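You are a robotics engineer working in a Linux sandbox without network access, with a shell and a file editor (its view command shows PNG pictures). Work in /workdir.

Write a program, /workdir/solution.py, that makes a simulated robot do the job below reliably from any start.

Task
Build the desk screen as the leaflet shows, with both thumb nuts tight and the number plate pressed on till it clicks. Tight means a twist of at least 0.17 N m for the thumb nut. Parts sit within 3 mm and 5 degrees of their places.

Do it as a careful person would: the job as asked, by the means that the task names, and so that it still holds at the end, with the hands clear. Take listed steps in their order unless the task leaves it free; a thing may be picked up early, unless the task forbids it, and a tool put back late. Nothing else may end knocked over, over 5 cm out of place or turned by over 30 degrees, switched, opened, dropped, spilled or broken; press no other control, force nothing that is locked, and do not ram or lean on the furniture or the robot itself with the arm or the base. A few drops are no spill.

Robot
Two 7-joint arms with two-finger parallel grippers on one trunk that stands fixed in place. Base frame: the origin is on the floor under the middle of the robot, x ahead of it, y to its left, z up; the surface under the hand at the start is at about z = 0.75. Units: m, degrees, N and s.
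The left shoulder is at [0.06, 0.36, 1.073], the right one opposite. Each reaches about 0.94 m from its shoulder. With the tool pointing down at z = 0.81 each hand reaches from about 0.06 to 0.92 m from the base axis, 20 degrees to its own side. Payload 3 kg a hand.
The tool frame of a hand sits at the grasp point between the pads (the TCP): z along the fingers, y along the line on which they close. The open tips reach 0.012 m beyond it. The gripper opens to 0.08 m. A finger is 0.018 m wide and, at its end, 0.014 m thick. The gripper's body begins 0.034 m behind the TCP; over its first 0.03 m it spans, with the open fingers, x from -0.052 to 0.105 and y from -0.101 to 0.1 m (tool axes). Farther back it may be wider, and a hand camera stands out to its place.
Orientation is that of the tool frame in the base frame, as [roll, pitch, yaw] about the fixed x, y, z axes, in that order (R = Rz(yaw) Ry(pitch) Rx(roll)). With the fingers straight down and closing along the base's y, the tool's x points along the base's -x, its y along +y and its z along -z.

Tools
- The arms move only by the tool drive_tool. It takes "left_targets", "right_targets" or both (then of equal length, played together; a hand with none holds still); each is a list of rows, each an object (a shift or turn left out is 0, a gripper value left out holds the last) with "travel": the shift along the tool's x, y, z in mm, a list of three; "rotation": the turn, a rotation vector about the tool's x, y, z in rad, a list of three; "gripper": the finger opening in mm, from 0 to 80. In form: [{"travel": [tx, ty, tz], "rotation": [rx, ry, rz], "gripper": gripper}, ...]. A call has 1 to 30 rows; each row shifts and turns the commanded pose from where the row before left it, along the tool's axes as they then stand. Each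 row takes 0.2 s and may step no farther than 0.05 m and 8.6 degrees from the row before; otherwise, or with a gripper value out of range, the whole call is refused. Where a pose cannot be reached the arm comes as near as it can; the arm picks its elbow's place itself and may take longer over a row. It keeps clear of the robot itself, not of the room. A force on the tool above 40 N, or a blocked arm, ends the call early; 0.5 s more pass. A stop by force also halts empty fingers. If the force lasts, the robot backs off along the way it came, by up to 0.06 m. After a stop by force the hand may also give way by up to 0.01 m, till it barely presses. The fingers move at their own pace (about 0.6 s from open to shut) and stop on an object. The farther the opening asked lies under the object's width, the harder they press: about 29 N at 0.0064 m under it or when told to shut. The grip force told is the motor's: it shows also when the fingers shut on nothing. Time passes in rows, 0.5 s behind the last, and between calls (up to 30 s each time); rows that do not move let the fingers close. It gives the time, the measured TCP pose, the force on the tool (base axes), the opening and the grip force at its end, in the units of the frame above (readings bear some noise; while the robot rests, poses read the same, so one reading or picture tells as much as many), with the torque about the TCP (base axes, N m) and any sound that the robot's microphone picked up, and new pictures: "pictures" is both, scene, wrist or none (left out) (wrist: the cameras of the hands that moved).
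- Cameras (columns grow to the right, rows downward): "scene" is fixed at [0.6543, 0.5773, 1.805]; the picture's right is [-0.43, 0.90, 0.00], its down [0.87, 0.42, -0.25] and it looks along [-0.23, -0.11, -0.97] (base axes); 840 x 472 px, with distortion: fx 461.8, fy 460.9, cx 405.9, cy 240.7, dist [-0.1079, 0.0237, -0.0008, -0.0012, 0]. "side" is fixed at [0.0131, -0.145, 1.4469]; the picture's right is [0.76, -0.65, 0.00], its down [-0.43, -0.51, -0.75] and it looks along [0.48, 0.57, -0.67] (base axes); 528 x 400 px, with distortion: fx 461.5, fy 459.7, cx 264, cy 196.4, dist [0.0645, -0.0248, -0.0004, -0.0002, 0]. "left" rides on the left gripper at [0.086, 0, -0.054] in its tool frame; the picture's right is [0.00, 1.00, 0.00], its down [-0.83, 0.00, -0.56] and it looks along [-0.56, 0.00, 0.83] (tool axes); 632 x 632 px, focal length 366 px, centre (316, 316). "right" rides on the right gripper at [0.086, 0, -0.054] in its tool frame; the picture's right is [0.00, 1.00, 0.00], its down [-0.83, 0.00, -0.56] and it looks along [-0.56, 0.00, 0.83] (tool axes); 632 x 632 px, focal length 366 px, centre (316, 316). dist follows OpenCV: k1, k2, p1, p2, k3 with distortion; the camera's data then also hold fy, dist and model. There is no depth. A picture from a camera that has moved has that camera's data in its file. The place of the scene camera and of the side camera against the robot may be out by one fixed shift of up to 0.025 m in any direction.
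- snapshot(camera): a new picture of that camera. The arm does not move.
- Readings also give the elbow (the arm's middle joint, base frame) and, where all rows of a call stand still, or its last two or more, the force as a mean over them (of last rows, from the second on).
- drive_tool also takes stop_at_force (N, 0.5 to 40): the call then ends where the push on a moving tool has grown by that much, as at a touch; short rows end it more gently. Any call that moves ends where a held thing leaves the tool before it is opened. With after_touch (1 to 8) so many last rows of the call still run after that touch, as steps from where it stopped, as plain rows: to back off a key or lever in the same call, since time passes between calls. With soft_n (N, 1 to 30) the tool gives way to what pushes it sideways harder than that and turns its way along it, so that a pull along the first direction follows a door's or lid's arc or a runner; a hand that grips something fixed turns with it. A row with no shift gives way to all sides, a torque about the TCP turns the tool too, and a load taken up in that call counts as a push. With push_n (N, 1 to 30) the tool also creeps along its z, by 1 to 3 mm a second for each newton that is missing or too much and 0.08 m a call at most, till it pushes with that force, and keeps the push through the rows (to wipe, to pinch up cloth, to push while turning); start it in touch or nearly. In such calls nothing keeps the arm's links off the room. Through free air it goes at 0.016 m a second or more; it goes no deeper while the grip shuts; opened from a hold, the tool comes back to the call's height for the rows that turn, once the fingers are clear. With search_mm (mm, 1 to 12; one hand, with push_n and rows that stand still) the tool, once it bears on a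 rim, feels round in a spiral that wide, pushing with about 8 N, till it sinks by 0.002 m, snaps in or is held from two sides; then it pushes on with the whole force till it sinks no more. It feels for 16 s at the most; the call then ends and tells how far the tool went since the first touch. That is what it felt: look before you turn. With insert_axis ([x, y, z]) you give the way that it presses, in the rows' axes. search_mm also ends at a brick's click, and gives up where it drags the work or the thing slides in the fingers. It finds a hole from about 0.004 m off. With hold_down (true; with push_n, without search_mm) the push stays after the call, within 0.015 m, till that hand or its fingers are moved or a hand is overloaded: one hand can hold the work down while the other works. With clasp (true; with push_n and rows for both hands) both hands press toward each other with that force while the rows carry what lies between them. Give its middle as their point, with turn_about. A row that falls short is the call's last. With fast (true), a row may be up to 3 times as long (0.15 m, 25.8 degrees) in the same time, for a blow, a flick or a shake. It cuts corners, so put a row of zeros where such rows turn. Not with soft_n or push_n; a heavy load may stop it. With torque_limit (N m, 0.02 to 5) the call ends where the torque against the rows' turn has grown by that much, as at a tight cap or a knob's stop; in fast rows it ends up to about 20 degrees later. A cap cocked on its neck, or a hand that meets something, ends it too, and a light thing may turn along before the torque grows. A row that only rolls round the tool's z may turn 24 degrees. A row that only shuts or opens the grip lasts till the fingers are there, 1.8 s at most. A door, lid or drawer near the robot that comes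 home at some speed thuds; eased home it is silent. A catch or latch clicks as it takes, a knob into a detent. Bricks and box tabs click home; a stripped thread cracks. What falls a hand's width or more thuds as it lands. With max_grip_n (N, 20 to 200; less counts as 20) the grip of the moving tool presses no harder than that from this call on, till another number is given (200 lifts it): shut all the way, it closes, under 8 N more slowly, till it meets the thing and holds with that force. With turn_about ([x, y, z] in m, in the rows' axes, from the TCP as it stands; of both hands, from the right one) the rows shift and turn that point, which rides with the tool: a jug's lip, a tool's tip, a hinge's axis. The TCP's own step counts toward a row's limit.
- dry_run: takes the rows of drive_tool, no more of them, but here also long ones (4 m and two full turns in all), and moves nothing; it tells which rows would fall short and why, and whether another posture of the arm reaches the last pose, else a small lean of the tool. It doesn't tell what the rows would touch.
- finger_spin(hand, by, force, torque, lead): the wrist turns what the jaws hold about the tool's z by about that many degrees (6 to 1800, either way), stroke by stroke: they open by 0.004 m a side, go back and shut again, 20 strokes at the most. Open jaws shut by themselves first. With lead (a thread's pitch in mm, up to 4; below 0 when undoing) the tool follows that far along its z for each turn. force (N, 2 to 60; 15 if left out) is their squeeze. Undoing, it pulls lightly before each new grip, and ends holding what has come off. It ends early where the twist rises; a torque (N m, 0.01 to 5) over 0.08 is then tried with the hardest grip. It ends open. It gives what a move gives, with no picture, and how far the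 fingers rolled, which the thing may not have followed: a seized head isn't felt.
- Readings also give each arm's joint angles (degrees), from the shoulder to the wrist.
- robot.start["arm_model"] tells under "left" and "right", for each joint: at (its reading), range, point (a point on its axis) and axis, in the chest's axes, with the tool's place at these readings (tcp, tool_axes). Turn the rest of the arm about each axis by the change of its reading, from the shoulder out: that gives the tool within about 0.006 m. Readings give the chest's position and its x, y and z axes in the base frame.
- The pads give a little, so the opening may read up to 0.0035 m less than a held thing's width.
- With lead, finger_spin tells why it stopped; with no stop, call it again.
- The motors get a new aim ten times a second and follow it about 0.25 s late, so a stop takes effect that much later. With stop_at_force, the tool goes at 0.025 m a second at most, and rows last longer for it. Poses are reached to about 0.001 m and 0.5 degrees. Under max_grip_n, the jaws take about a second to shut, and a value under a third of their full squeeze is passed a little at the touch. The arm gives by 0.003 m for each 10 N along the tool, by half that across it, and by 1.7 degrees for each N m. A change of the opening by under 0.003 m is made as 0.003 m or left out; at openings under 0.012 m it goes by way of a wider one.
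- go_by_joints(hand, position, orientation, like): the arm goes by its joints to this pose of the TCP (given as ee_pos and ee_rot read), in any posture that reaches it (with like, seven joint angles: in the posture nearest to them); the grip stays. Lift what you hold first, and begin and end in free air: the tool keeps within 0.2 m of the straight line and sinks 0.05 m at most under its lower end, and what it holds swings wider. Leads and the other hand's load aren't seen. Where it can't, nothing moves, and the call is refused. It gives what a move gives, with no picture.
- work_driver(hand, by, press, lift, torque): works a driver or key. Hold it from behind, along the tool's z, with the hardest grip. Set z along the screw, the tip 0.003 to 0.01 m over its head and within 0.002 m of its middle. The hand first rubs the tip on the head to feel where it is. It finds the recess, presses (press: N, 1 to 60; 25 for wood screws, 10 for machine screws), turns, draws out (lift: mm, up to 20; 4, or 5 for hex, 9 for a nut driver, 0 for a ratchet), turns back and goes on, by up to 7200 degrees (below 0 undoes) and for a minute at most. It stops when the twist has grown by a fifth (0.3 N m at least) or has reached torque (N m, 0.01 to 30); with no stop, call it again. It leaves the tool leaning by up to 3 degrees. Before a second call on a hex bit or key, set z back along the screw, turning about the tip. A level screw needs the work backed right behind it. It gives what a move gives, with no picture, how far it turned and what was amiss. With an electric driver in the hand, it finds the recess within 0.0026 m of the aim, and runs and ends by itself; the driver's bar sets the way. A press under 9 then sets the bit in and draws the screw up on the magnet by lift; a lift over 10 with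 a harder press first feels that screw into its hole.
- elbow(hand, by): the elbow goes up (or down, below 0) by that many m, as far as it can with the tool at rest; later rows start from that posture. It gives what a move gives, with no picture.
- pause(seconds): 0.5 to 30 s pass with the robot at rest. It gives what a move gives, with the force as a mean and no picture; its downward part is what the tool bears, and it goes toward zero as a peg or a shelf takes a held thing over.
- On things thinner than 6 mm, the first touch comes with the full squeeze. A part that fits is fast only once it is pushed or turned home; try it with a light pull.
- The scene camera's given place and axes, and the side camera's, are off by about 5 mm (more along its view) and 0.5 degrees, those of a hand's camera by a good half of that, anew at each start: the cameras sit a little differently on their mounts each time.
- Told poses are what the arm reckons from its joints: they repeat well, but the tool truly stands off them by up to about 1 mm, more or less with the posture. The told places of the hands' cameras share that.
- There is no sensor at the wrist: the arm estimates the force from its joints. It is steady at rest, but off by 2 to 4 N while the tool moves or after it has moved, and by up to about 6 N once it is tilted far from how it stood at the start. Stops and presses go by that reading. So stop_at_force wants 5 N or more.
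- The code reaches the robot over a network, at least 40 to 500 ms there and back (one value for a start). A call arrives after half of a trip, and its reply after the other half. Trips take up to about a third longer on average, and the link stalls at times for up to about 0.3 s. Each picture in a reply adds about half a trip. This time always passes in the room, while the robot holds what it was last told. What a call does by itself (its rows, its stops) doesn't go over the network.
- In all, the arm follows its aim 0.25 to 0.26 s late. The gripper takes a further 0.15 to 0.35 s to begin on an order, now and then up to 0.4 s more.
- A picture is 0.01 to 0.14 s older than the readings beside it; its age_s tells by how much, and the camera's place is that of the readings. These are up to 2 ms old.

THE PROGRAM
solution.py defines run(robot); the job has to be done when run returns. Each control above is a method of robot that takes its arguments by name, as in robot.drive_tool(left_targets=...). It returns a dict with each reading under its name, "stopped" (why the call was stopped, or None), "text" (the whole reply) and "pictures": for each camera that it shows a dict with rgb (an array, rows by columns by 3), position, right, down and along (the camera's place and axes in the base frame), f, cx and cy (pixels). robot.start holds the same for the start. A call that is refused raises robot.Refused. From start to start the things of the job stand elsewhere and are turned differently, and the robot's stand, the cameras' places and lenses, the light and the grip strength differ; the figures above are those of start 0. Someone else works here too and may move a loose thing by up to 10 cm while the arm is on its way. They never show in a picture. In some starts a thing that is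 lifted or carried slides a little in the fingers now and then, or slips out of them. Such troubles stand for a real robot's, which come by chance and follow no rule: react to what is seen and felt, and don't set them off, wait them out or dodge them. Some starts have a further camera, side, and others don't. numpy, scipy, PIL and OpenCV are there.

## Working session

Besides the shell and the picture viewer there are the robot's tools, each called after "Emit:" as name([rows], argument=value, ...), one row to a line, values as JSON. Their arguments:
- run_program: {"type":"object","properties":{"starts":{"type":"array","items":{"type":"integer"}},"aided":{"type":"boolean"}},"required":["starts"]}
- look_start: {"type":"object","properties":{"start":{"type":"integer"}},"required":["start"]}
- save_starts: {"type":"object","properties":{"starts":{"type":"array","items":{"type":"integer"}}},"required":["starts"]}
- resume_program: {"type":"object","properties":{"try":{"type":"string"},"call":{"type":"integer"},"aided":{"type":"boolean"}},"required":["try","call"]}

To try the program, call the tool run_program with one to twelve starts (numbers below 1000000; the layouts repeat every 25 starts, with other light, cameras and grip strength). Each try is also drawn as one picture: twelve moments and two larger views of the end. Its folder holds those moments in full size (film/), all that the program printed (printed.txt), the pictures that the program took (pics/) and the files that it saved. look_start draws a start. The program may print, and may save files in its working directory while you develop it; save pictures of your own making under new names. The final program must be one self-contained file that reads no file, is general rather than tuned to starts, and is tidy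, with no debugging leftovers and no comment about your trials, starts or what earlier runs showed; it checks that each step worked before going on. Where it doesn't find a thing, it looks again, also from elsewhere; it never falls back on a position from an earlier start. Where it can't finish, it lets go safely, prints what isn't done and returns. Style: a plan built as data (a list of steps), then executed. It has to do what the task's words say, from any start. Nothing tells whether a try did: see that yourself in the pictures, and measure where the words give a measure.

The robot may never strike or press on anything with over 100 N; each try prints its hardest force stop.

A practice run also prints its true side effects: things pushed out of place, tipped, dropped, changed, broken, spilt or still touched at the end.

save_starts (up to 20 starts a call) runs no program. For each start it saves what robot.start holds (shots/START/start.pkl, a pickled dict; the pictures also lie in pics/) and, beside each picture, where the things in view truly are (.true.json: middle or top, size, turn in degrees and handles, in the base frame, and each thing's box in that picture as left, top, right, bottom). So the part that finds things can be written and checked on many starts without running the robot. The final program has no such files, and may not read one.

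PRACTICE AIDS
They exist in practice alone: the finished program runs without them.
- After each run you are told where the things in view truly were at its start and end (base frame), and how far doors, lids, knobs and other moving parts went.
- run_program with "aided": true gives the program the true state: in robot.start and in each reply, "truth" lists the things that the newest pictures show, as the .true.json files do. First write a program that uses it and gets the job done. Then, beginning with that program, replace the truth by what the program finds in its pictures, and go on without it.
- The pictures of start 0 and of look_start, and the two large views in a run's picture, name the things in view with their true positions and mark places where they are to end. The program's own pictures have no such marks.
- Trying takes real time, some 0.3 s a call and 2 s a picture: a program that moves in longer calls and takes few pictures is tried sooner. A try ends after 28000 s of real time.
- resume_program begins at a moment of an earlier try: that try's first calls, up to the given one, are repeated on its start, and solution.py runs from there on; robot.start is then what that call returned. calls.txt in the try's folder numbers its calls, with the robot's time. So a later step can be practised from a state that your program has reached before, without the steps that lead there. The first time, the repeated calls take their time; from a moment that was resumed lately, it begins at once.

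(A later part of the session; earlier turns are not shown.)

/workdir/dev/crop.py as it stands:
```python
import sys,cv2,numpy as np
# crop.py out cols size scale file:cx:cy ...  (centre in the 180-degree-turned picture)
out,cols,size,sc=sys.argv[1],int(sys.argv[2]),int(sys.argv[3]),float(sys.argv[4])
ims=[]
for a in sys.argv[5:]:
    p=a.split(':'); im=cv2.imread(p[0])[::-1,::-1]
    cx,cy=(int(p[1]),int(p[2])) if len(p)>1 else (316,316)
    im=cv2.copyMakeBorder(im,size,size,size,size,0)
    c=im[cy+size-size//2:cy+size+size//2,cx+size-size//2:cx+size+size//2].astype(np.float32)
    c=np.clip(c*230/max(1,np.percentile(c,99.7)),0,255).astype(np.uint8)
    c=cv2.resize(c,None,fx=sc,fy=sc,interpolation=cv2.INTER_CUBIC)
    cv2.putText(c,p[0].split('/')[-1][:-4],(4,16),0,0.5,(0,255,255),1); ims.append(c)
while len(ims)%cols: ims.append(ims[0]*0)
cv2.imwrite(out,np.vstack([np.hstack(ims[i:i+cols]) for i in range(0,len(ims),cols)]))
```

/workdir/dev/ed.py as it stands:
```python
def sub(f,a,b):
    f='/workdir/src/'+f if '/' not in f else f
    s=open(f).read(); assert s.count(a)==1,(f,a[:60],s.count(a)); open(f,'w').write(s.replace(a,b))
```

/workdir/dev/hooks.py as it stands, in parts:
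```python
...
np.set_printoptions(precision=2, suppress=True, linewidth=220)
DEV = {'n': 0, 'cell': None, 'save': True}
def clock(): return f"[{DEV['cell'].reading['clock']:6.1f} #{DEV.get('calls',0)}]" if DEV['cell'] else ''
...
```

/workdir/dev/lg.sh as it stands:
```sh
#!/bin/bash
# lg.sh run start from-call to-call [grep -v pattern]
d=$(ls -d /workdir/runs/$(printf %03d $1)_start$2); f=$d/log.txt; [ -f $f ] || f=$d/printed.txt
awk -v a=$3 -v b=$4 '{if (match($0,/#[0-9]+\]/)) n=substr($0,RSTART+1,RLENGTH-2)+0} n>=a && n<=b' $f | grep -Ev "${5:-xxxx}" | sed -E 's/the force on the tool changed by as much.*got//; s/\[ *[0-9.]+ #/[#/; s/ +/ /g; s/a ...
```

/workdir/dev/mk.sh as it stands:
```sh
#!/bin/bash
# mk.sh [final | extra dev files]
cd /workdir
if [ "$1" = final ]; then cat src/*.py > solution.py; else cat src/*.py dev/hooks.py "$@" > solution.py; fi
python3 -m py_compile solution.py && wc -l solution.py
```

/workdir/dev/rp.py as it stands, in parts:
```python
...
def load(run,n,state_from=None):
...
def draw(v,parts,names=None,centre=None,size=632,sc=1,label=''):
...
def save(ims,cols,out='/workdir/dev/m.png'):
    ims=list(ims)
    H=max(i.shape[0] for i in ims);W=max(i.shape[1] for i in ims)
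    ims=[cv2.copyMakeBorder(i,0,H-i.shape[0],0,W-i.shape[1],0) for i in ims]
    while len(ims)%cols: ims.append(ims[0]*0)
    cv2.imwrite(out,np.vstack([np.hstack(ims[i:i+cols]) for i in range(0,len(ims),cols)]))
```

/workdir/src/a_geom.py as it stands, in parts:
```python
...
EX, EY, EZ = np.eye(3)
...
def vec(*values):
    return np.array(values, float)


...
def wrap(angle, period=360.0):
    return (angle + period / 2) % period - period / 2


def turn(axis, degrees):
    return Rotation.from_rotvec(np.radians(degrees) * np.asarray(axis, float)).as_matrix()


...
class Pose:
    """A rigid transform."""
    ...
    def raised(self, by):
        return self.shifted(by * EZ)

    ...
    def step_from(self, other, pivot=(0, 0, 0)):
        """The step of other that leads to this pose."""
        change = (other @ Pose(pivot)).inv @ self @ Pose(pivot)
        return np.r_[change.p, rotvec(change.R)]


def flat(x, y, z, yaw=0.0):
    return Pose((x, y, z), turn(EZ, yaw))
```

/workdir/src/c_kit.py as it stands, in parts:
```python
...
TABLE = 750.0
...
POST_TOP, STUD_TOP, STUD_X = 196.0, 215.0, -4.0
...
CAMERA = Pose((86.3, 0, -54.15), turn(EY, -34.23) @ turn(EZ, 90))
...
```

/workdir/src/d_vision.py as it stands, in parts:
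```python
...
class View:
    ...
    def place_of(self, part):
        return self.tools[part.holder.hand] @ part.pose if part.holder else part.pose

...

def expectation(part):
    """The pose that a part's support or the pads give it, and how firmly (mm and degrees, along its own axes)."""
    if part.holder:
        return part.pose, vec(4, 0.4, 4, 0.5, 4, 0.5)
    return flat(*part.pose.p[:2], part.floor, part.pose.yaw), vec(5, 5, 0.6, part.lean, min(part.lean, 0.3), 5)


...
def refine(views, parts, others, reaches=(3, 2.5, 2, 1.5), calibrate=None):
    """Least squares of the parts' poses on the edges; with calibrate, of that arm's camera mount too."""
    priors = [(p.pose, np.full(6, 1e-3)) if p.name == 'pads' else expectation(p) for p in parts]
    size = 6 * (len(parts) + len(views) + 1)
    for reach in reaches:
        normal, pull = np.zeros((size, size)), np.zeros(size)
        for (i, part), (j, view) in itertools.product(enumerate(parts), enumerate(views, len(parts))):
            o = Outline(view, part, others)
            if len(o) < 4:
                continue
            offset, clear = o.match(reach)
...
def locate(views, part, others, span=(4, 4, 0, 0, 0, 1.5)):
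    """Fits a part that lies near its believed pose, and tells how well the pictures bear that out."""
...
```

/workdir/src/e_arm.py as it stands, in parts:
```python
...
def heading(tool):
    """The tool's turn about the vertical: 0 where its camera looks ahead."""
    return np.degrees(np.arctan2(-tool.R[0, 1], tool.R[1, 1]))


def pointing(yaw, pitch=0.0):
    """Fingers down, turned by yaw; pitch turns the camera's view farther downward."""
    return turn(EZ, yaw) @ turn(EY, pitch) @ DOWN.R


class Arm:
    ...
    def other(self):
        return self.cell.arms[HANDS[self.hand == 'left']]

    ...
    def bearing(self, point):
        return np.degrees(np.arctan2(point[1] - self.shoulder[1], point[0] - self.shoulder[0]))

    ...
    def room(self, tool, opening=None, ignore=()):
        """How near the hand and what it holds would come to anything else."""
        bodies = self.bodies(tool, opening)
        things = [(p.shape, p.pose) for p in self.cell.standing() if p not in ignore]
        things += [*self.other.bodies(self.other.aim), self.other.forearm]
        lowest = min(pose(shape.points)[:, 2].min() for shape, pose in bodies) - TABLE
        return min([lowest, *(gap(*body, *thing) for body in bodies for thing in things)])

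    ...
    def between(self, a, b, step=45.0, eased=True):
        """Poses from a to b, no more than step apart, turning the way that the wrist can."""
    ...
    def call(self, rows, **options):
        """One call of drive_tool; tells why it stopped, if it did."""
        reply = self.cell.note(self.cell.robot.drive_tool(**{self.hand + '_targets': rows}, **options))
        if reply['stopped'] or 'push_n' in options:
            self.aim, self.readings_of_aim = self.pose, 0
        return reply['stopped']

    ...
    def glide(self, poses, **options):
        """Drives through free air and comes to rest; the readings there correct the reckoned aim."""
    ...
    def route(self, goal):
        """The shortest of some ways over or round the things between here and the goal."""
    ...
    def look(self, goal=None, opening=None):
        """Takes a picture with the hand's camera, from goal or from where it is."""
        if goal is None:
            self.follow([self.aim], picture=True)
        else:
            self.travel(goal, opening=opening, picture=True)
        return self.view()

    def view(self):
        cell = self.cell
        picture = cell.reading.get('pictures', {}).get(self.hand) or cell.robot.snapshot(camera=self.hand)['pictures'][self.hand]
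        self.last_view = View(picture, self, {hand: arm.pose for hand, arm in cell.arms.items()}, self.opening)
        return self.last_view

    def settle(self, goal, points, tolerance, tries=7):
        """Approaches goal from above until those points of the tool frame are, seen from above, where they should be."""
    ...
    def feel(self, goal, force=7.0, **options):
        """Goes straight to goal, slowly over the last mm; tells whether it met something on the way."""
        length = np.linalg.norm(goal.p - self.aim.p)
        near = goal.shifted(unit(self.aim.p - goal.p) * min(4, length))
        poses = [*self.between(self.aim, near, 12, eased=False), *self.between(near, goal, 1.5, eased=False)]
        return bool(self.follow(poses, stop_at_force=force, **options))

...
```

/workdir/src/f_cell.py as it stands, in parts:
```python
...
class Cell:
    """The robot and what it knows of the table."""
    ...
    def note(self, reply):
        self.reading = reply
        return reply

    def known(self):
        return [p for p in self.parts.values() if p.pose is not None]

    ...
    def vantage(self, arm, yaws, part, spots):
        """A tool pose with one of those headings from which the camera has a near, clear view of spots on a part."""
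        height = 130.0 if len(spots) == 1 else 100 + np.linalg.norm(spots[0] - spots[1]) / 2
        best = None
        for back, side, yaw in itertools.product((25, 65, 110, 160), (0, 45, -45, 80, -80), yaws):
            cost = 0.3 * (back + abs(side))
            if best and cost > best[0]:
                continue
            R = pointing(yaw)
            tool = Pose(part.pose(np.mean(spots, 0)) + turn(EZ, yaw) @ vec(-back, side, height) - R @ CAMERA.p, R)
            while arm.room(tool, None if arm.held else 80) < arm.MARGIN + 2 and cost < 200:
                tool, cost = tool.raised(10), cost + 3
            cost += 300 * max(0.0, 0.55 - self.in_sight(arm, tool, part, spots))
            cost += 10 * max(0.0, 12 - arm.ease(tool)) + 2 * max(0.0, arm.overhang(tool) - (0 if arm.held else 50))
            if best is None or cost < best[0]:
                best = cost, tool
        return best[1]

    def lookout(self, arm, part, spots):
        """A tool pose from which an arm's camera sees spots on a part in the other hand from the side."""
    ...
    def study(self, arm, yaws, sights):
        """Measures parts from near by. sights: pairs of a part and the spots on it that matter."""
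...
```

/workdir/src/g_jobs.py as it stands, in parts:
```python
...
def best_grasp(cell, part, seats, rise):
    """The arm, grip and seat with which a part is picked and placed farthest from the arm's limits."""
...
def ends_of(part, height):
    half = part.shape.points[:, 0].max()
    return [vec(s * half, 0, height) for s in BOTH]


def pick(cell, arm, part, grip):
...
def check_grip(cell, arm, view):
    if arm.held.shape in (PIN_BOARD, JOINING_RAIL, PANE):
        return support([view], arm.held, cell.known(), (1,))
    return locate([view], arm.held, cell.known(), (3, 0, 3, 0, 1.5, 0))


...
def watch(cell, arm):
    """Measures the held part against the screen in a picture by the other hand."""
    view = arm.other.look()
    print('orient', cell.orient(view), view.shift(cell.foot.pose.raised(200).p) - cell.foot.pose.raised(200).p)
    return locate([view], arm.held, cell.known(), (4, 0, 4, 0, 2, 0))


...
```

View /workdir/dev/m.png

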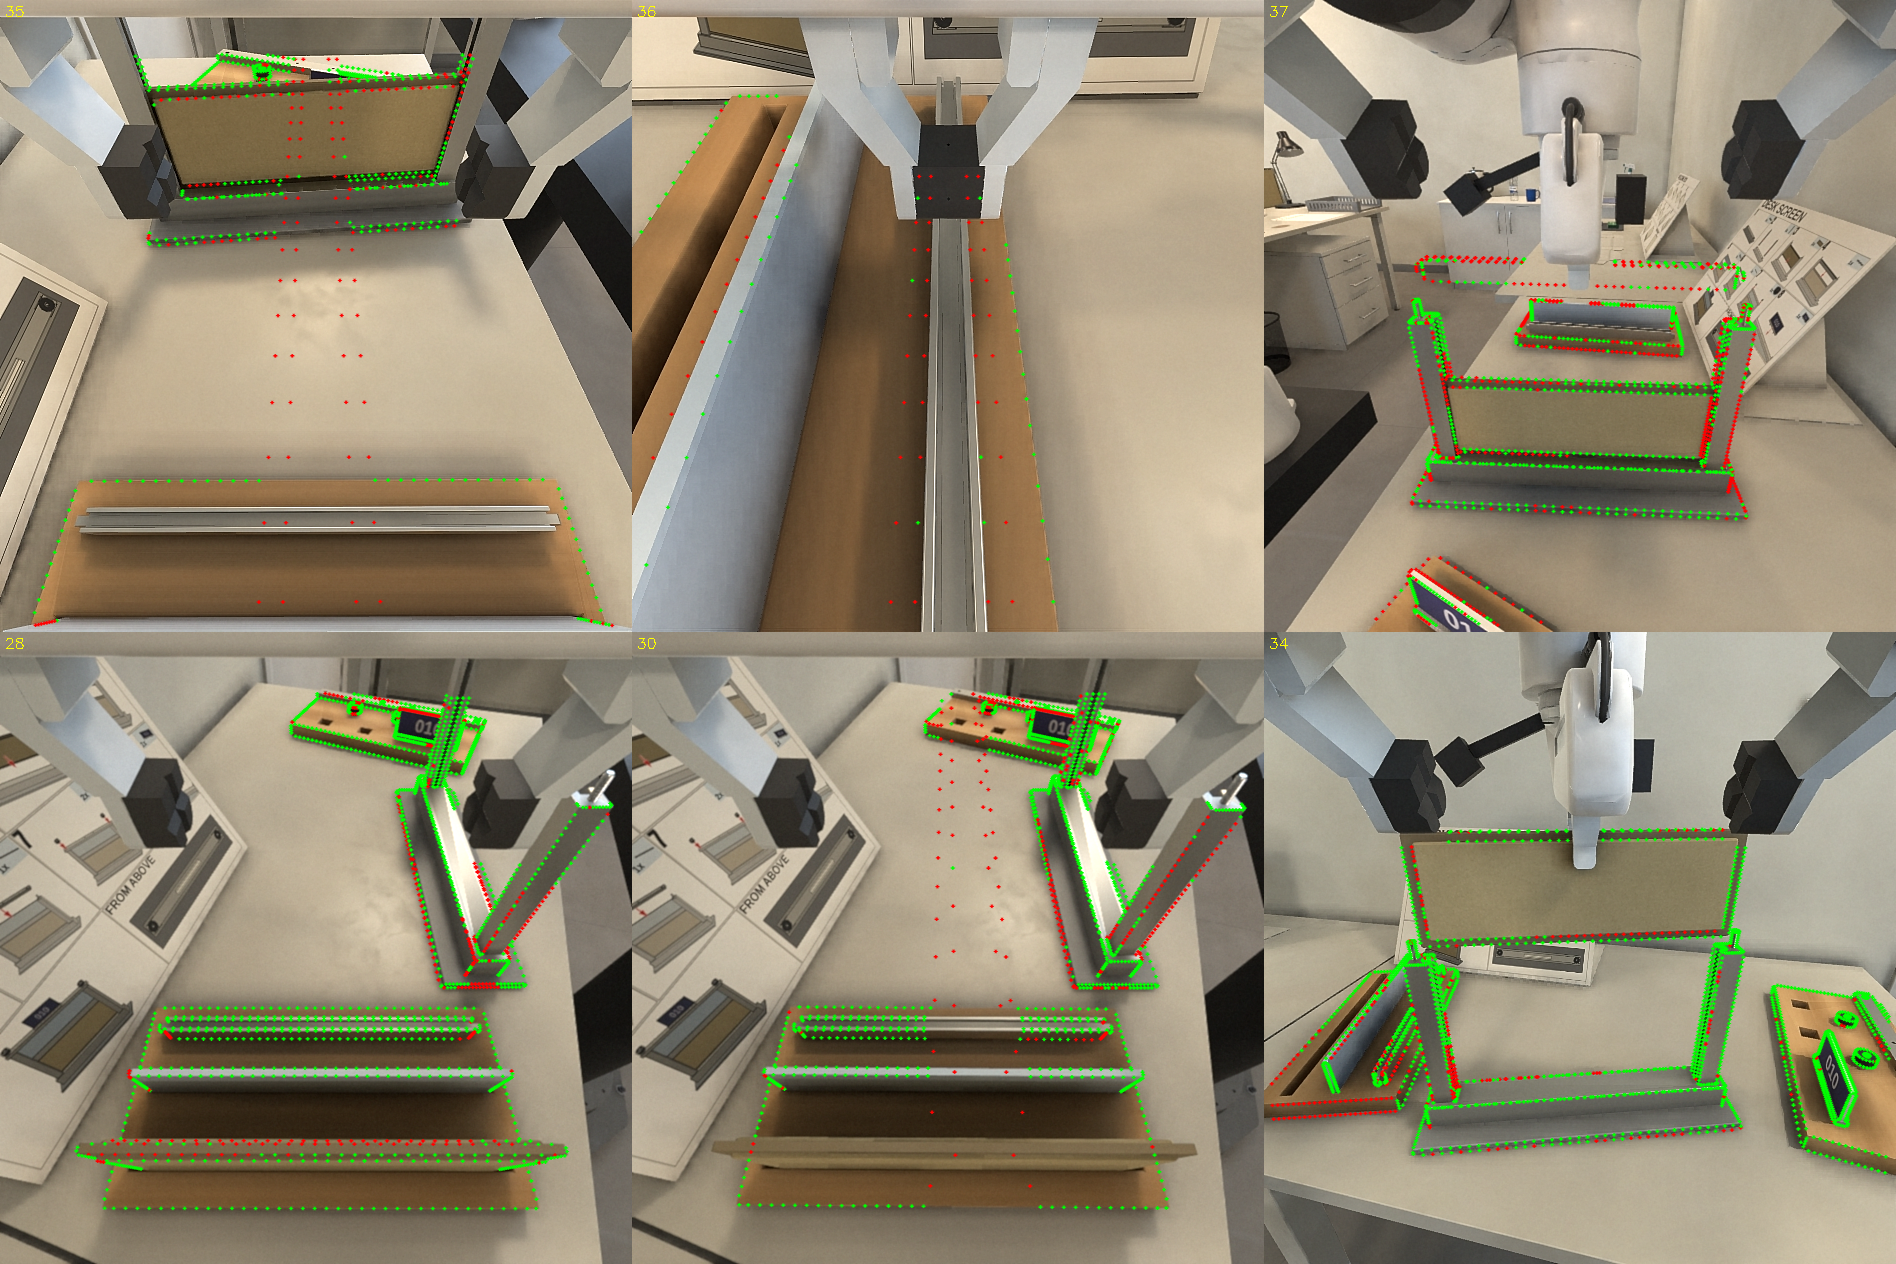

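```bash
cd /workdir && python3 - <<'EOF'
exec(open('/workdir/dev/ed.py').read())
sub('/workdir/dev/hooks.py',"DEV = {'n': 0","""_print = print
def print(*a, **k):
    with open('log.txt', 'a') as f: _print(*a, file=f)
    if k.get('loud') or not str(a[0]).startswith('['): _print(*a)
def restore(cell, run, last=999):
    import glob
    for f in sorted(glob.glob(f'/workdir/runs/{run}/v*.pkl'))[:last]:
        d = pickle.load(open(f, 'rb')); cell.arms[d['hand']].mount = Pose(*d['mount'])
    for k, (pose, floor, holder, fitted, board) in d['state'].items():
        p = cell.parts[k]; p.pose = None if pose is None else Pose(*pose); p.floor = floor; p.holder = cell.arms.get(holder); p.fitted = fitted; p.board = board
        if p.holder: p.holder.held = p
    for arm in cell.arms.values(): arm.calibrated = True; arm.view()
DEV = {'n': 0""")
sub('d_vision.py','''def expectation(part):
    """The pose that a part's support or the pads give it, and how firmly (mm and degrees, along its own axes)."""
    if part.holder:
        return part.pose, vec(4, 0.4, 4, 0.5, 4, 0.5)
''','''def expectation(part, views):
    """The pose that a part's support or the pads give it, and how firmly (mm and degrees, along its own axes)."""
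    if part.holder:
        across = 0.4 if any(view.arm is part.holder for view in views) else 1e-3
        return part.pose, vec(4, across, 4, across, 4, across)
''')
sub('d_vision.py','else expectation(p) for','else expectation(p, views) for')
sub('f_cell.py','''        height = 130.0 if len(spots) == 1 else 100 + np.linalg.norm(spots[0] - spots[1]) / 2
        best = None
        for back, side, yaw in itertools.product((25, 65, 110, 160), (0, 45, -45, 80, -80), yaws):
            cost = 0.3 * (back + abs(side))
            if best and cost > best[0]:
                continue
            R = pointing(yaw)
            tool = Pose(part.pose(np.mean(spots, 0)) + turn(EZ, yaw) @ vec(-back, side, height) - R @ CAMERA.p, R)
''','''        half = np.linalg.norm(spots[0] - spots[-1]) / 2
        best = None
        for back, side, yaw in itertools.product((25, 65, 110, 160), (0, 45, -45, 80, -80), yaws):
            cost = 0.3 * (back + abs(side))
            if best and cost > best[0]:
                continue
            R, camera = pointing(yaw), vec(-back - 0.7 * half, side, 130 + 0.6 * half)
            tool = Pose(part.pose(np.mean(spots, 0)) + turn(EZ, yaw) @ camera - R @ CAMERA.p, R)
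''')
EOF
cat > dev/x1.py <<'EOF'
def run(robot):
    cell = Cell(robot); restore(cell, '011_start0')
    nut, post = cell.parts['outer thumb nut'], cell.parts['inner post']
    seatf = lambda: flat(*post.pose((STUD_X, 0, STUD_TOP))[:2], TABLE + 218)
    arm = cell.arms['left']
    yaw = arm.bearing(seatf().p) - 20
    cell.study(arm, [yaw], [(post, [vec(STUD_X, 0, STUD_TOP)])])
    grip = nut.pose.inv @ Pose(nut.pose((0, 0, nut.grasp)), pointing(-3 + 90))
    print('room', arm.room(nut.pose @ grip, 38, [nut]))
    pick(cell, arm, nut, grip)
    yaw = arm.bearing(seatf().p) + 100
    def tool(h):
        R = pointing(yaw); return Pose(seatf().raised(h).p - R @ nut.pose.p, R)
    v = arm.look(tool(30)); check_grip(cell, arm, v); locate([v], post, cell.known(), (2, 2, 0, 0, 0, 0))
    arm.settle(tool(12), nut.pose.p[None], 0.4)
    arm.feel(tool(3), 5)
    check_grip(cell, arm, arm.look())
    print('nut at', (arm.pose @ nut.pose).p, seatf().p, arm.force)
    arm.other.glide(arm.other.route(cell.lookout(arm.other, nut, [vec(0, 0, 5)])), opening=80)
    arm.other.look()
    for k in range(3):
        arm.call([{'rotation': [0, 0, np.radians(15)]}] * 6 + [{}], push_n=4, pictures='wrist')
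        check_grip(cell, arm, arm.view())
        print('turned', k, (arm.pose @ nut.pose).p, arm.force, cell.reading['left_ft_torque'], cell.reading['left_joint angles'])
    arm.other.look()
EOF
dev/mk.sh dev/x1.py; tail -2 runs/011_start0/calls.txt
```

```text
1345 solution.py
162 460.1 s drive_tool
163 461.2 s drive_tool
```

Emit:
resume_program(try="011_start0", call=163, aided=true)

```text
start 0: the program ran to its end; ended at 529 s after 25 calls; force stops 0; side effects: screen nut1 is still touched; picture: runs/012_start0/film.png
truly, at the start (base frame, m): screen foot middle [0.499, 0.481, 0.769], turned 60.0 degrees; grooved post middle [0.501, 0.201, 0.862], turned -93.0 degrees; grooved post middle [0.581, 0.198, 0.862], turned -3.0 degrees; pin board middle [0.453, 0.842, 0.804], turned 11.0 degrees; joining rail middle [0.473, 0.739, 0.782], turned 11.0 degrees; frosted pane middle [0.464, 0.788, 0.787], turned 11.0 degrees; top rail middle [0.466, 0.103, 0.777], turned -3.0 degrees; thumb nut middle [0.448, 0.151, 0.779], turned -93.0 degrees; thumb nut middle [0.538, 0.146, 0.78], turned -93.0 degrees; number plate middle [0.386, 0.207, 0.792], turned -3.0 degrees; fittings board middle [0.469, 0.158, 0.761], turned -93.0 degrees; light switch rocker middle [0.885, 0.15, 1.193], turned to 7.0 degrees (shut -7.0, open 7.0); panel stand middle [0.463, 0.793, 0.761], turned -79.0 degrees
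truly, at the end (base frame, m): screen foot middle [0.499, 0.481, 0.769], turned 60.0 degrees; grooved post middle [0.425, 0.35, 0.87], turned 59.0 degrees; grooved post middle [0.573, 0.612, 0.87], turned -120.0 degrees; pin board middle [0.499, 0.481, 0.838], turned 60.0 degrees; joining rail middle [0.5, 0.481, 0.893], turned 60.0 degrees; frosted pane middle [0.5, 0.481, 0.927], turned 60.0 degrees; top rail middle [0.5, 0.481, 0.963], turned 60.0 degrees; thumb nut middle [0.448, 0.151, 0.78], turned -93.0 degrees; thumb nut middle [0.423, 0.347, 0.981], turned 8.0 degrees; number plate middle [0.386, 0.207, 0.792], turned -3.0 degrees; fittings board middle [0.469, 0.158, 0.761], turned -93.0 degrees
truly, parts that move: light switch rocker turns from -7 (shut) to 7 (open) degrees: 7 at the start, 7 to 7 on the way, 7 at the end
room 4.5613845831357835
nut at [423.68 346.59 975.07] [423.2  346.78 968.  ] [1.  0.4 0.5]
turned 0 [423.08 347.37 974.84] [0.4 0.9 5.3] [-0.14, 0.13, 0.09] [-22.7, -28.5, 25.6, 157.6, 16.1, 49.5, -2.8]
turned 1 [423.27 347.84 974.6 ] [-0.2  1.6  3.7] [-0.17, -0.06, -0.04] [-4.9, -26.3, 7.2, 158.1, 4.6, 48.1, -84.2]
turned 2 [424.53 347.06 974.71] [-0.7  1.1  5.7] [0.21, -0.1, 0.02] [12.1, -26.3, -10.6, 157.9, -6.1, 48.2, -166.0]
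```

```bash
cd /workdir && W=330 dev/lg.sh 12 0 0 30 ; ls runs/012_start0/*.png | tr '\n' ' '; python3 - <<'EOF'
exec(open('/workdir/dev/rp.py').read())
ims=[]
for n,s in ((3,4),(4,4),(5,6),(6,7),(7,8),(8,9),(11,12),(12,12)):
    v,P=load(12,n,s)
    c=v.place_of(P['outer thumb nut'])([0,0,0]) if n>3 else P['inner post'].pose([0,0,200])
    ims.append(draw(v,P,None,c,220 if v.arm.hand=='left' else 110,2 if v.arm.hand=='left' else 4))
save(ims,4)
EOF
```

```text
[#3] locate inner post [3] q0.79 moved [-0.36 -0.01 -0.12 0.06 -0.04 0.01] [425.46 350.41 762.13] y60.47 t0.13
room 4.5613845831357835
[#5] locate outer thumb nut [4] q0.57 moved [-0.07 -0.06 -0.06 -0. -0. 0. ] [538.26 146.27 772.27] y-2.44 t0.00
[#9] settle [-0.56 -0.17 0.03]
[#10] feel False miss [-0.06 -0.37 0.53 -0.1 -0.09 0. ] F [0.8 1.3 1.7] T [0.1, -0.1, 0.03] q [-109 -37 137 128 50 33 77]
[#11] grip 0 23.3 28.7 [0.7 1.2 1.7]
[#12] truth thumb nut [538. 147. 804.] -93.0 0
[#12] feel False miss [-0.46 -0.07 -0.17 -0.1 -0.09 0. ] F [ 0. 1.3 -1.7] T [0.01, -0.23, 0.02] q [-105 -34 133 129 46 35 79]
[#13] truth thumb nut [538. 147. 824.] -93.0 0
[#13] locate outer thumb nut HELD [5] q0.68 moved [-0.01 -0.34 0.54 0.22 0. 0. ] [ 0.28 0.09 15.99] y-90.56 t179.78
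[#14] truth thumb nut [ 423. 347. 1004.] -82.0 0
[#14] locate outer thumb nut HELD [6] q0.74 moved [ 0.06 -0.28 0.23 0.18 -0.1 0. ] [ 0.51 0. 15.76] y-90.56 t179.59
[#14] locate inner post [6] q0.89 moved [-0.48 0.03 0. -0.08 0.18 -0.16] [425.2 350.01 762.13] y60.31 t0.07
[#15] truth thumb nut [423. 348. 986.] -82.0 0
[#15] settle [ 0.07 0.04 -0.06]
[#16] TEXT stopped in row 4 (left hand): ('l', ([423.6, 347.2, 990.7]), ([0.9, 0.3, 0.6]))
[#16] truth thumb nut [423. 348. 981.] -82.0 0
[#16] feel True miss [ 0.47 -0.09 3.94 0.1 0.01 0.13] F [0.9 0.3 0.6] T [0.0, 0.12, -0.02] q [-41 -35 45 156 30 54 77]
[#17] locate outer thumb nut HELD [7] q0.70 moved [ 0.06 -0.11 0.13 -0.08 0.26 -0. ] [ 0.64 0.01 15.63] y-90.56 t179.64
nut at [423.68 346.59 975.07] [423.2 346.78 968. ] [1. 0.4 0.5]
[#21] locate outer thumb nut HELD [9] q0.58 moved [-0.01 -0.08 -0.03 -0.06 -0.26 0. ] [ 0.74 -0.05 15.66] y-90.56 t179.71
turned 0 [423.08 347.37 974.84] [0.4 0.9 5.3] [-0.14, 0.13, 0.09] [-22.7, -28.5, 25.6, 157.6, 16.1, 49.5, -2.8]
[#22] locate outer thumb nut HELD [10] q0.57 moved [-0. -0.09 0.06 0.11 0.05 0. ] [ 0.81 -0.04 15.6 ] y-90.56 t179.62
turned 1 [423.27 347.84 974.6 ] [-0.2 1.6 3.7] [-0.17, -0.06, -0.04] [-4.9, -26.3, 7.2, 158.1, 4.6, 48.1, -84.2]
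[#23] locate outer thumb nut HELD [11] q0.54 moved [ 0.04 -0.04 0.01 0.01 0.62 -0. ] [ 0.85 0.09 15.58] y-90.56 t179.31
turned 2 [424.53 347.06 974.71] [-0.7 1.1 5.7] [0.21, -0.1, 0.02] [12.1, -26.3, -10.6, 157.9, -6.1, 48.2, -166.0]
runs/012_start0/film.png runs/012_start0/v001.png runs/012_start0/v003.png runs/012_start0/v004.png runs/012_start0/v005.png runs/012_start0/v006.png runs/012_start0/v007.png runs/012_start0/v008.png runs/012_start0/v009.png runs/012_start0/v010.png runs/012_start0/v011.png runs/012_start0/v012.png 
```

View /workdir/dev/m.png

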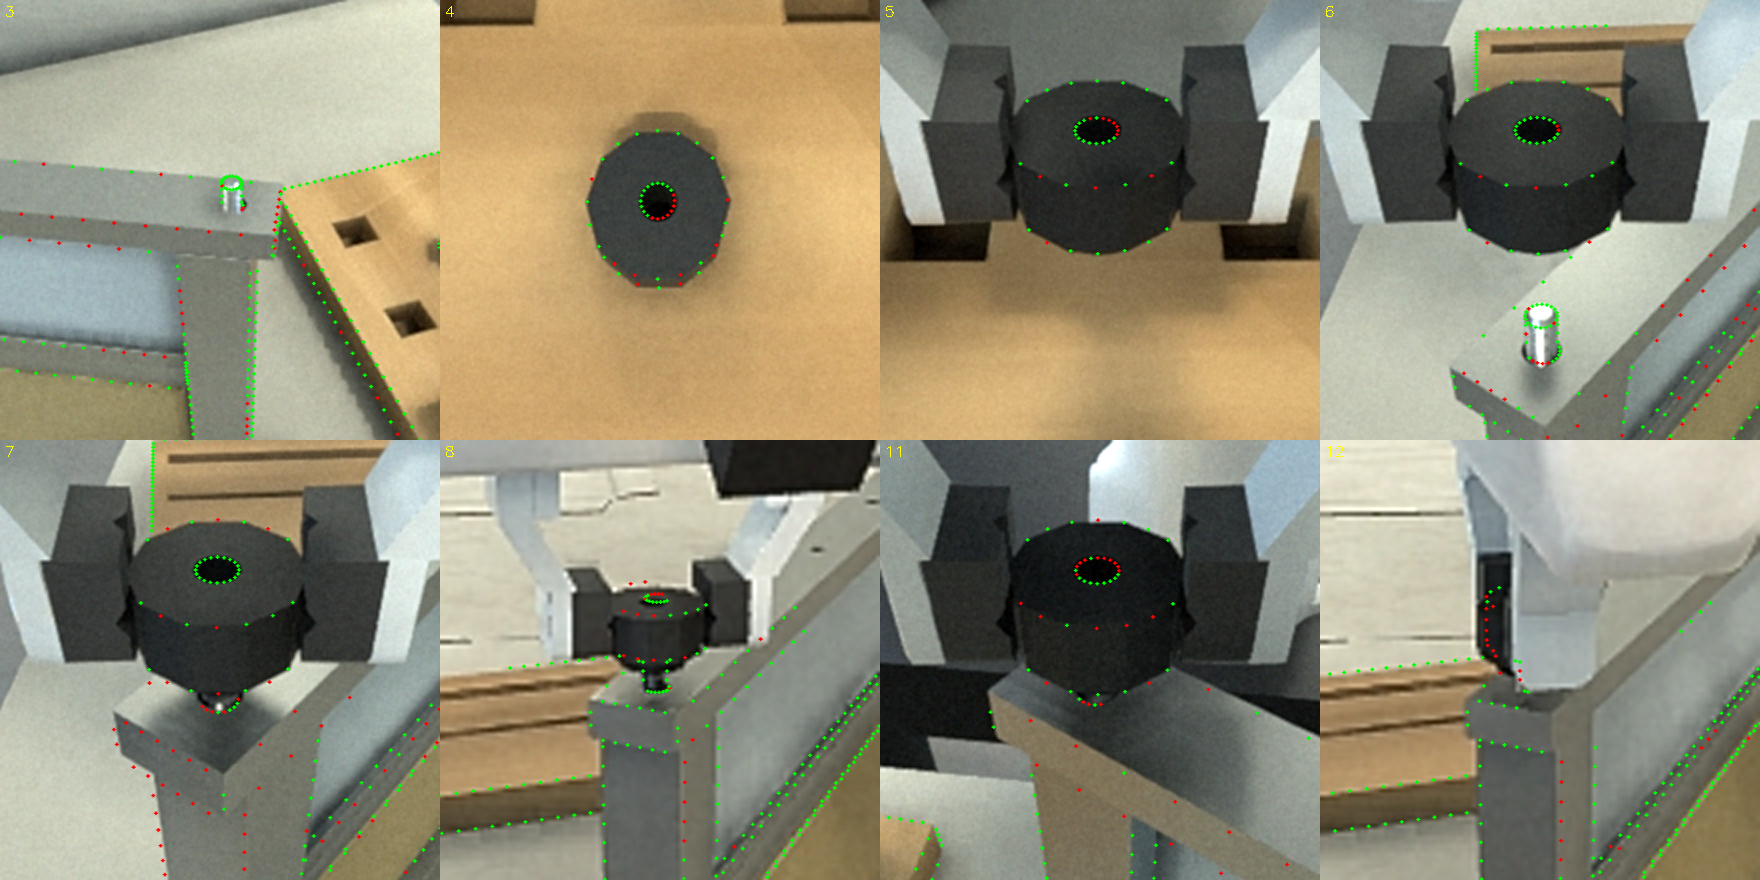

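```bash
cd /workdir && tail -2 runs/012_start0/calls.txt; cat > dev/x1.py <<'EOF'
def run(robot):
    cell = Cell(robot); restore(cell, '012_start0')
    nut, post = cell.parts['outer thumb nut'], cell.parts['inner post']
    arm = cell.arms['left']
    for k in range(5):
        r = cell.note(robot.finger_spin(hand='left', by=1080, force=15, torque=0.25, lead=1.0))
        print(k, {k: v for k, v in r.items() if k not in ('text', 'truth', 'pictures') and not k.startswith(('right', 'chest'))})
        print([l for l in r['text'].split('\n') if not l.startswith(('left_', 'right_', 'chest', 'clock', 'truth'))])
        arm.aim = arm.pose
        arm.other.look()
        print([(o['name'], o['centre'], o['yaw']) for o in cell.reading['truth'] if 'nut' in o['name'] or 'post' in o['name']])
        if r['stopped'] or 'twist' in r['text']: break
    arm.look()
EOF
dev/mk.sh dev/x1.py
```

```text
187 527.8 s drive_tool
188 528.7 s drive_tool
1333 solution.py
```

Emit:
resume_program(try="012_start0", call=188, aided=true)

```text
start 0: the program ran to its end; ended at 679 s after 8 calls; force stops 0; side effects: none; picture: runs/013_start0/film.png
truly, at the start (base frame, m): screen foot middle [0.499, 0.481, 0.769], turned 60.0 degrees; grooved post middle [0.501, 0.201, 0.862], turned -93.0 degrees; grooved post middle [0.581, 0.198, 0.862], turned -3.0 degrees; pin board middle [0.453, 0.842, 0.804], turned 11.0 degrees; joining rail middle [0.473, 0.739, 0.782], turned 11.0 degrees; frosted pane middle [0.464, 0.788, 0.787], turned 11.0 degrees; top rail middle [0.466, 0.103, 0.777], turned -3.0 degrees; thumb nut middle [0.448, 0.151, 0.779], turned -93.0 degrees; thumb nut middle [0.538, 0.146, 0.78], turned -93.0 degrees; number plate middle [0.386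, 0.207, 0.792], turned -3.0 degrees; fittings board middle [0.469, 0.158, 0.761], turned -93.0 degrees; light switch rocker middle [0.885, 0.15, 1.193], turned to 7.0 degrees (shut -7.0, open 7.0); panel stand middle [0.463, 0.793, 0.761], turned -79.0 degrees
truly, at the end (base frame, m): screen foot middle [0.499, 0.481, 0.769], turned 60.0 degrees; grooved post middle [0.425, 0.35, 0.869], turned 59.0 degrees; grooved post middle [0.573, 0.612, 0.869], turned -120.0 degrees; pin board middle [0.499, 0.481, 0.838], turned 61.0 degrees; joining rail middle [0.499, 0.481, 0.893], turned 61.0 degrees; frosted pane middle [0.499, 0.481, 0.927], turned 61.0 degrees; top rail middle [0.498, 0.48, 0.963], turned 61.0 degrees; thumb nut middle [0.448, 0.151, 0.78], turned -93.0 degrees; thumb nut middle [0.423, 0.347, 0.975], turned -94.0 degrees; number plate middle [0.386, 0.207, 0.792], turned -3.0 degrees; fittings board middle [0.469, 0.158, 0.761], turned -93.0 degrees
truly, parts that move: light switch rocker turns from -7 (shut) to 7 (open) degrees: 7 at the start, 7 to 7 on the way, 7 at the end
0 {'stopped': None, 'clock': 590.2, 'left_ee_pos': [0.4235, 0.347, 0.9884], 'left_ee_rot': [179.7, 0.5, -53.1], 'left_force': [-0.2, 1.4, -0.8], 'left_mean force': [-0.21, 1.38, -0.72], 'left_ft_torque': [-0.15, -0.2, 0.02], 'left_grip_width': 0.0374, 'left_finger_force': 0.0, 'left_joint angles': [44.4, -34.1, -43.8, 156.5, -28.9, 53.8, -208.9], 'left_elbow': [0.009, 0.4901, 1.368], 'fingers rolled': 960.0, 'strokes': 6}
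1 {'stopped': None, 'clock': 652.3, 'left_ee_pos': [0.4242, 0.3472, 0.9865], 'left_ee_rot': [-179.4, 0.3, -53.8], 'left_force': [0.5, 1.0, 0.2], 'left_mean force': [0.53, 0.87, 0.21], 'left_ft_torque': [0.01, -0.05, 0.11], 'left_grip_width': 0.0374, 'left_finger_force': 0.1, 'left_joint angles': [44.3, -34.1, -43.8, 157.0, -30.1, 52.8, -208.8], 'left_elbow': [0.0082, 0.49, 1.368], 'fingers rolled': 900.0, 'strokes': 6}
2 {'stopped': 'the twist at the wrist rose to the torque asked for', 'clock': 677.6, 'left_ee_pos': [0.4234, 0.3461, 0.9869], 'left_ee_rot': [179.6, -0.5, 119.0], 'left_force': [0.4, 1.5, -0.3], 'left_mean force': [0.41, 1.38, -0.34], 'left_ft_torque': [-0.21, 0.13, -0.04], 'left_grip_width': 0.0366, 'left_finger_force': 0.1, 'left_joint angles': [12.7, -26.1, -10.9, 158.3, -7.3, 47.6, -53.2], 'left_elbow': [-0.001, 0.39, 1.392], 'fingers rolled': 53.0, 'strokes': 2}
```

```bash
cd /workdir && grep -v "^[012] {" runs/013_start0/log.txt | cut -c1-700 | sed 's/ +/ /g' | head -20; python3 dev/crop.py dev/m.png 4 160 3 runs/013_start0/v00{3,4,5}.png:316:300 runs/013_start0/v006.png:316:190
```

```text
[ 590.2 #1] TEXT fingers rolled: 960.0 | strokes: 6 ('l', array([423.5, 347. , 988.4]), array([-0.2,  1.4, -0.8]))
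['fingers rolled: 960.0', 'strokes: 6']
[('grooved post', [0.425, 0.35, 0.869], 59.0), ('grooved post', [0.573, 0.612, 0.869], -120.0), ('thumb nut', [0.448, 0.151, 0.78], -93.0), ('thumb nut', [0.423, 0.347, 0.978], 128.0)]
[ 652.3 #3] TEXT fingers rolled: 900.0 | strokes: 6 ('l', array([424.2, 347.2, 986.5]), array([0.5, 1. , 0.2]))
['fingers rolled: 900.0', 'strokes: 6']
[('grooved post', [0.425, 0.35, 0.869], 59.0), ('grooved post', [0.573, 0.611, 0.869], -120.0), ('thumb nut', [0.448, 0.151, 0.78], -93.0), ('thumb nut', [0.423, 0.347, 0.976], -53.0)]
[ 677.6 #5] TEXT fingers rolled: 53.0 | strokes: 2 | stopped: the twist at the wrist rose to the torque asked for ('l', array([423.4, 346.1, 986.9]), array([ 0.4,  1.5, -0.3]))
[ 677.6 #5] truth thumb nut [423. 347. 975.] -94.0 0
['fingers rolled: 53.0', 'strokes: 2', 'stopped: the twist at the wrist rose to the torque asked for']
[('grooved post', [0.425, 0.35, 0.869], 59.0), ('grooved post', [0.573, 0.612, 0.869], -120.0), ('thumb nut', [0.448, 0.151, 0.78], -93.0), ('thumb nut', [0.423, 0.347, 0.975], -94.0)]
```

View /workdir/dev/m.png

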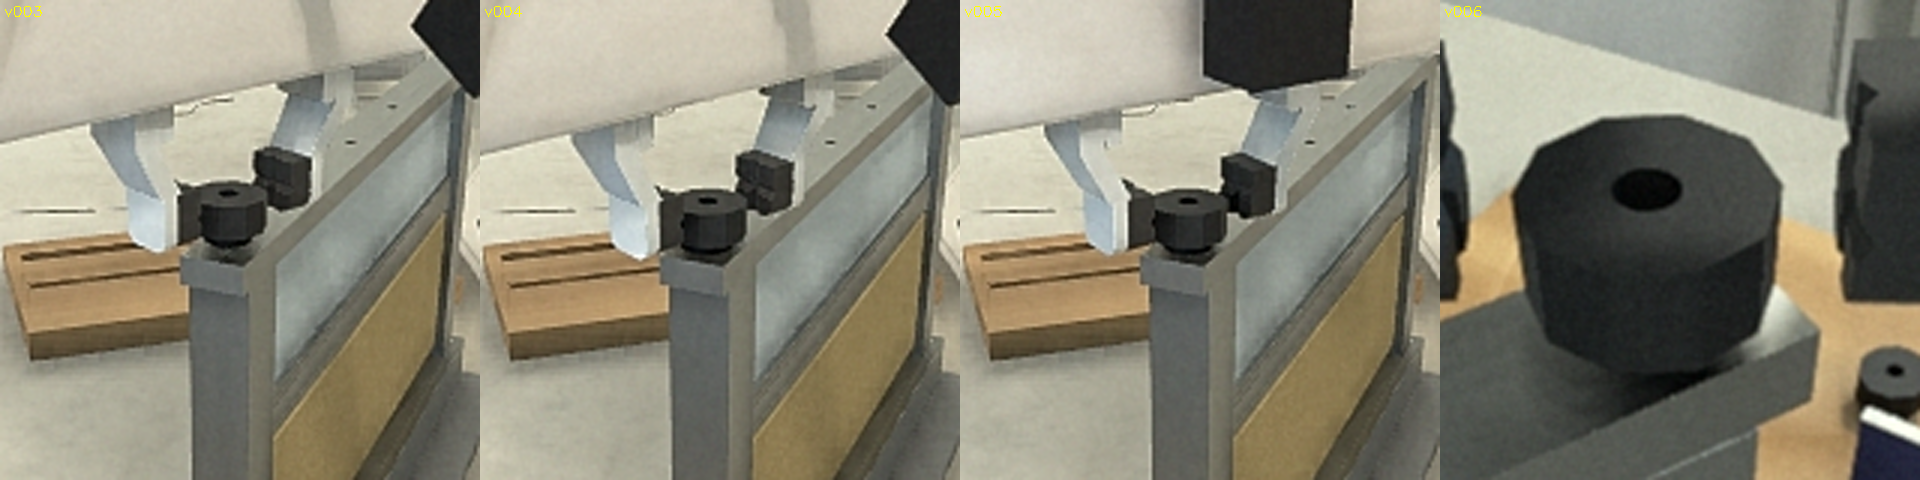

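```bash
cd /workdir && tail -1 runs/013_start0/calls.txt; cat > dev/x1.py <<'EOF'
def run(robot):
    cell = Cell(robot); restore(cell, '013_start0')
    nut, post = cell.parts['outer thumb nut'], cell.parts['inner post']
    arm = cell.arms['left']
    def yaws(): 
        r = robot.snapshot(camera='left'); T = r['truth']
        return [(o['name'][:3], o['yaw']) for o in T if ('nut' in o['name'] or 'post' in o['name']) and abs(o['centre'][1] - 0.35) < 0.02]
    def twist(n=12): return np.round(np.mean([cell.note(robot.pause(seconds=0.5))['left_ft_torque'][2] for _ in range(n)]), 3)
    print('open', twist(), yaws())
    arm.grip(0)
    print('shut', twist(), yaws(), arm.opening)
    for k in range(5):
        arm.call([{'rotation': [0, 0, np.radians(2)]}] * 2 + [{}])
        print('turn', k, twist(), yaws(), round(heading(arm.pose), 1))
    arm.grip(38)
    for t in (0.3, 0.4, 0.55):
        r = cell.note(robot.finger_spin(hand='left', by=180, force=15, torque=t, lead=1.0))
        print(t, [l for l in r['text'].split('\n') if not l.startswith(('left_', 'right_', 'chest', 'clock', 'truth'))], yaws())
    nut.pose, nut.holder, arm.held, nut.fitted = flat(423.2, 346.8, 968), None, None, True
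    arm.aim = arm.pose
    arm.glide(arm.between(arm.aim, arm.aim.raised(40)))
    plate, rail = cell.parts['number plate'], cell.parts['top rail']
    seats = lambda: [rail.pose @ flat(0, 0, 10, flip) for flip in (0, 180)]
    ease, arm, grip, seat = best_grasp(cell, plate, seats(), 20)
    cell.study(arm, [heading(seat @ grip)], [(rail, [vec(0, 0, 10)])])
    pick(cell, arm, plate, grip)
    seat = min(seats(), key=lambda s: abs(wrap(s.yaw - seat.yaw)))
    check_grip(cell, arm, arm.look(seat.raised(22) @ plate.pose.inv))
    arm.other.glide(arm.other.route(cell.lookout(arm.other, plate, ends_of(plate, 0))), opening=80)
    watch(cell, arm)
    tool = seat @ plate.pose.inv
    arm.settle(tool.raised(12), plate.pose([(-30, 0, -8), (30, 0, -8)]), 0.4)
    arm.feel(tool.raised(-2), 5)
    watch(cell, arm)
    print('plate at', (arm.pose @ plate.pose).step_from(seat))
EOF
dev/mk.sh dev/x1.py
```

```text
196 679.2 s drive_tool
1355 solution.py
```

Emit:
resume_program(try="013_start0", call=196, aided=true)

```text
start 0: the program ran to its end; ended at 907 s after 127 calls; force stops 0; side effects: screen plate is still touched; picture: runs/014_start0/film.png
truly, at the start (base frame, m): screen foot middle [0.499, 0.481, 0.769], turned 60.0 degrees; grooved post middle [0.501, 0.201, 0.862], turned -93.0 degrees; grooved post middle [0.581, 0.198, 0.862], turned -3.0 degrees; pin board middle [0.453, 0.842, 0.804], turned 11.0 degrees; joining rail middle [0.473, 0.739, 0.782], turned 11.0 degrees; frosted pane middle [0.464, 0.788, 0.787], turned 11.0 degrees; top rail middle [0.466, 0.103, 0.777], turned -3.0 degrees; thumb nut middle [0.448, 0.151, 0.779], turned -93.0 degrees; thumb nut middle [0.538, 0.146, 0.78], turned -93.0 degrees; number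 plate middle [0.386, 0.207, 0.792], turned -3.0 degrees; fittings board middle [0.469, 0.158, 0.761], turned -93.0 degrees; light switch rocker middle [0.885, 0.15, 1.193], turned to 7.0 degrees (shut -7.0, open 7.0); panel stand middle [0.463, 0.793, 0.761], turned -79.0 degrees
truly, at the end (base frame, m): screen foot middle [0.499, 0.481, 0.769], turned 60.0 degrees; grooved post middle [0.425, 0.35, 0.87], turned 59.0 degrees; grooved post middle [0.573, 0.612, 0.869], turned -119.0 degrees; pin board middle [0.499, 0.481, 0.838], turned 61.0 degrees; joining rail middle [0.499, 0.481, 0.893], turned 61.0 degrees; frosted pane middle [0.499, 0.48, 0.927], turned 61.0 degrees; top rail middle [0.499, 0.48, 0.963], turned 60.0 degrees; thumb nut middle [0.448, 0.151, 0.78], turned -93.0 degrees; thumb nut middle [0.423, 0.347, 0.975], turned -115.0 degrees; number plate middle [0.5, 0.48, 0.989], turned 60.0 degrees; light switch rocker middle [0.885, 0.15, 1.193], turned to 7.0 degrees (shut -7.0, open 7.0); screen leaflet middle [0.754, 0.69, 0.883], turned -91.0 degrees; panel stand middle [0.463, 0.793, 0.761], turned -79.0 degrees; fittings board middle [0.469, 0.158, 0.761], turned -93.0 degrees
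truly, parts that move: light switch rocker turns from -7 (shut) to 7 (open) degrees: 7 at the start, 7 to 7 on the way, 7 at the end
open -0.046 [('gro', 59.0), ('thu', -94.0)]
shut -0.017 [('gro', 59.0), ('thu', -94.0)] 23.3
turn 0 0.139 [('gro', 59.0), ('thu', -98.0)] -64.9
turn 1 0.096 [('gro', 59.0), ('thu', -102.0)] -68.7
turn 2 0.116 [('gro', 59.0), ('thu', -106.0)] -72.8
turn 3 0.028 [('gro', 59.0), ('thu', -110.0)] -76.8
turn 4 0.111 [('gro', 59.0), ('thu', -114.0)] -80.6
0.3 ['fingers rolled: 180.0', 'strokes: 3'] [('gro', 59.0), ('thu', -114.0)]
0.4 ['fingers rolled: 180.0', 'strokes: 3'] [('gro', 59.0), ('thu', -115.0)]
0.55 ['fingers rolled: 180.0', 'strokes: 3'] [('gro', 59.0), ('thu', -115.0)]
orient True [ 1.82 -1.3   0.54]
orient True [ 1.71 -1.09  0.39]
plate at [-0.07 -0.47  1.85  0.11  0.08 -0.07]
```

```bash
cd /workdir && W=260 dev/lg.sh 14 0 100 130 'locate foot' | head -40; tail -1 runs/014_start0/calls.txt; ls runs/014_start0/v*.png | tr '\n' ' '
```

```text
[#101] locate number plate [4] q0.88 moved [ 0.08 -0.52 -0.57 -0.48 -0.03 0.01] [385.94 206.07 772.19] y-2.60 t0.11
[#104] settle [ 0.47 -0.31 -0.29]
[#105] feel False miss [ 0.37 0.19 -0.49 0.01 0.03 -0.1 ] F [0.1 0.7 1.5] T [0.11, 0.01, -0.04] q [ 21 10 3 162 -4 8 25]
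[#106] grip 0 4.8999999999999995 29.4 [0. 0.5 1.7]
[#107] truth number plate [386. 206. 816.] -3.0 0
[#107] feel False miss [ 0.37 -0.31 -0.59 0.01 0.03 -0.1 ] F [ 0.7 0.2 -1. ] T [0.05, 0.03, -0.07] q [ 20 5 5 163 -1 13 24]
[#108] truth number plate [386. 206. 836.] -3.0 0
[#108] locate number plate HELD [5] q0.89 moved [ 0.45 0.08 -1.47 -0.22 0.74 0.09] [ 0.07 -0.01 21.98] y179.91 t179.23
[#109] truth number plate [ 499. 480. 1010.] 60.0 1
[#109] locate number plate HELD [6] q0.90 moved [ 0.05 -0.01 -0.06 -0.08 -0.07 -0.02] [-0. -0.05 22.04] y179.93 t179.27
orient True [ 1.82 -1.3 0.54]
[#112] locate number plate HELD [7] q0.87 moved [-0.5 0. 1.14 0. -0.28 0. ] [ 0.38 -0.04 20.89] y179.93 t179.52
[#113] truth number plate [500. 480. 999.] 60.0 1
[#114] settle [ 0.13 0.44 -0.35 0.2 0.4 -0.34]
[#115] TEXT stopped in row 4 (left hand): ('l', ([500.2, 480.2, 990.4]), ([0.3, 1.6, 2.1]))
[#115] truth number plate [500. 480. 989.] 60.0 0
[#115] feel True miss [ 0.41 -0.32 3.85 0.07 0.08 -0.07] F [0.3 1.6 2.1] T [-0.03, -0.01, -0.06] q [ -6 -9 -10 142 -3 47 47]
orient True [ 1.71 -1.09 0.39]
[#116] locate number plate HELD [8] q0.86 moved [ 0.03 0. 0. 0. 0.09 -0. ] [ 0.38 -0.04 20.89] y179.93 t179.44
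plate at [-0.07 -0.47 1.85 0.11 0.08 -0.07]
323 906.8 s drive_tool
runs/014_start0/v001.png runs/014_start0/v003.png runs/014_start0/v004.png runs/014_start0/v005.png runs/014_start0/v006.png runs/014_start0/v007.png runs/014_start0/v008.png 
```

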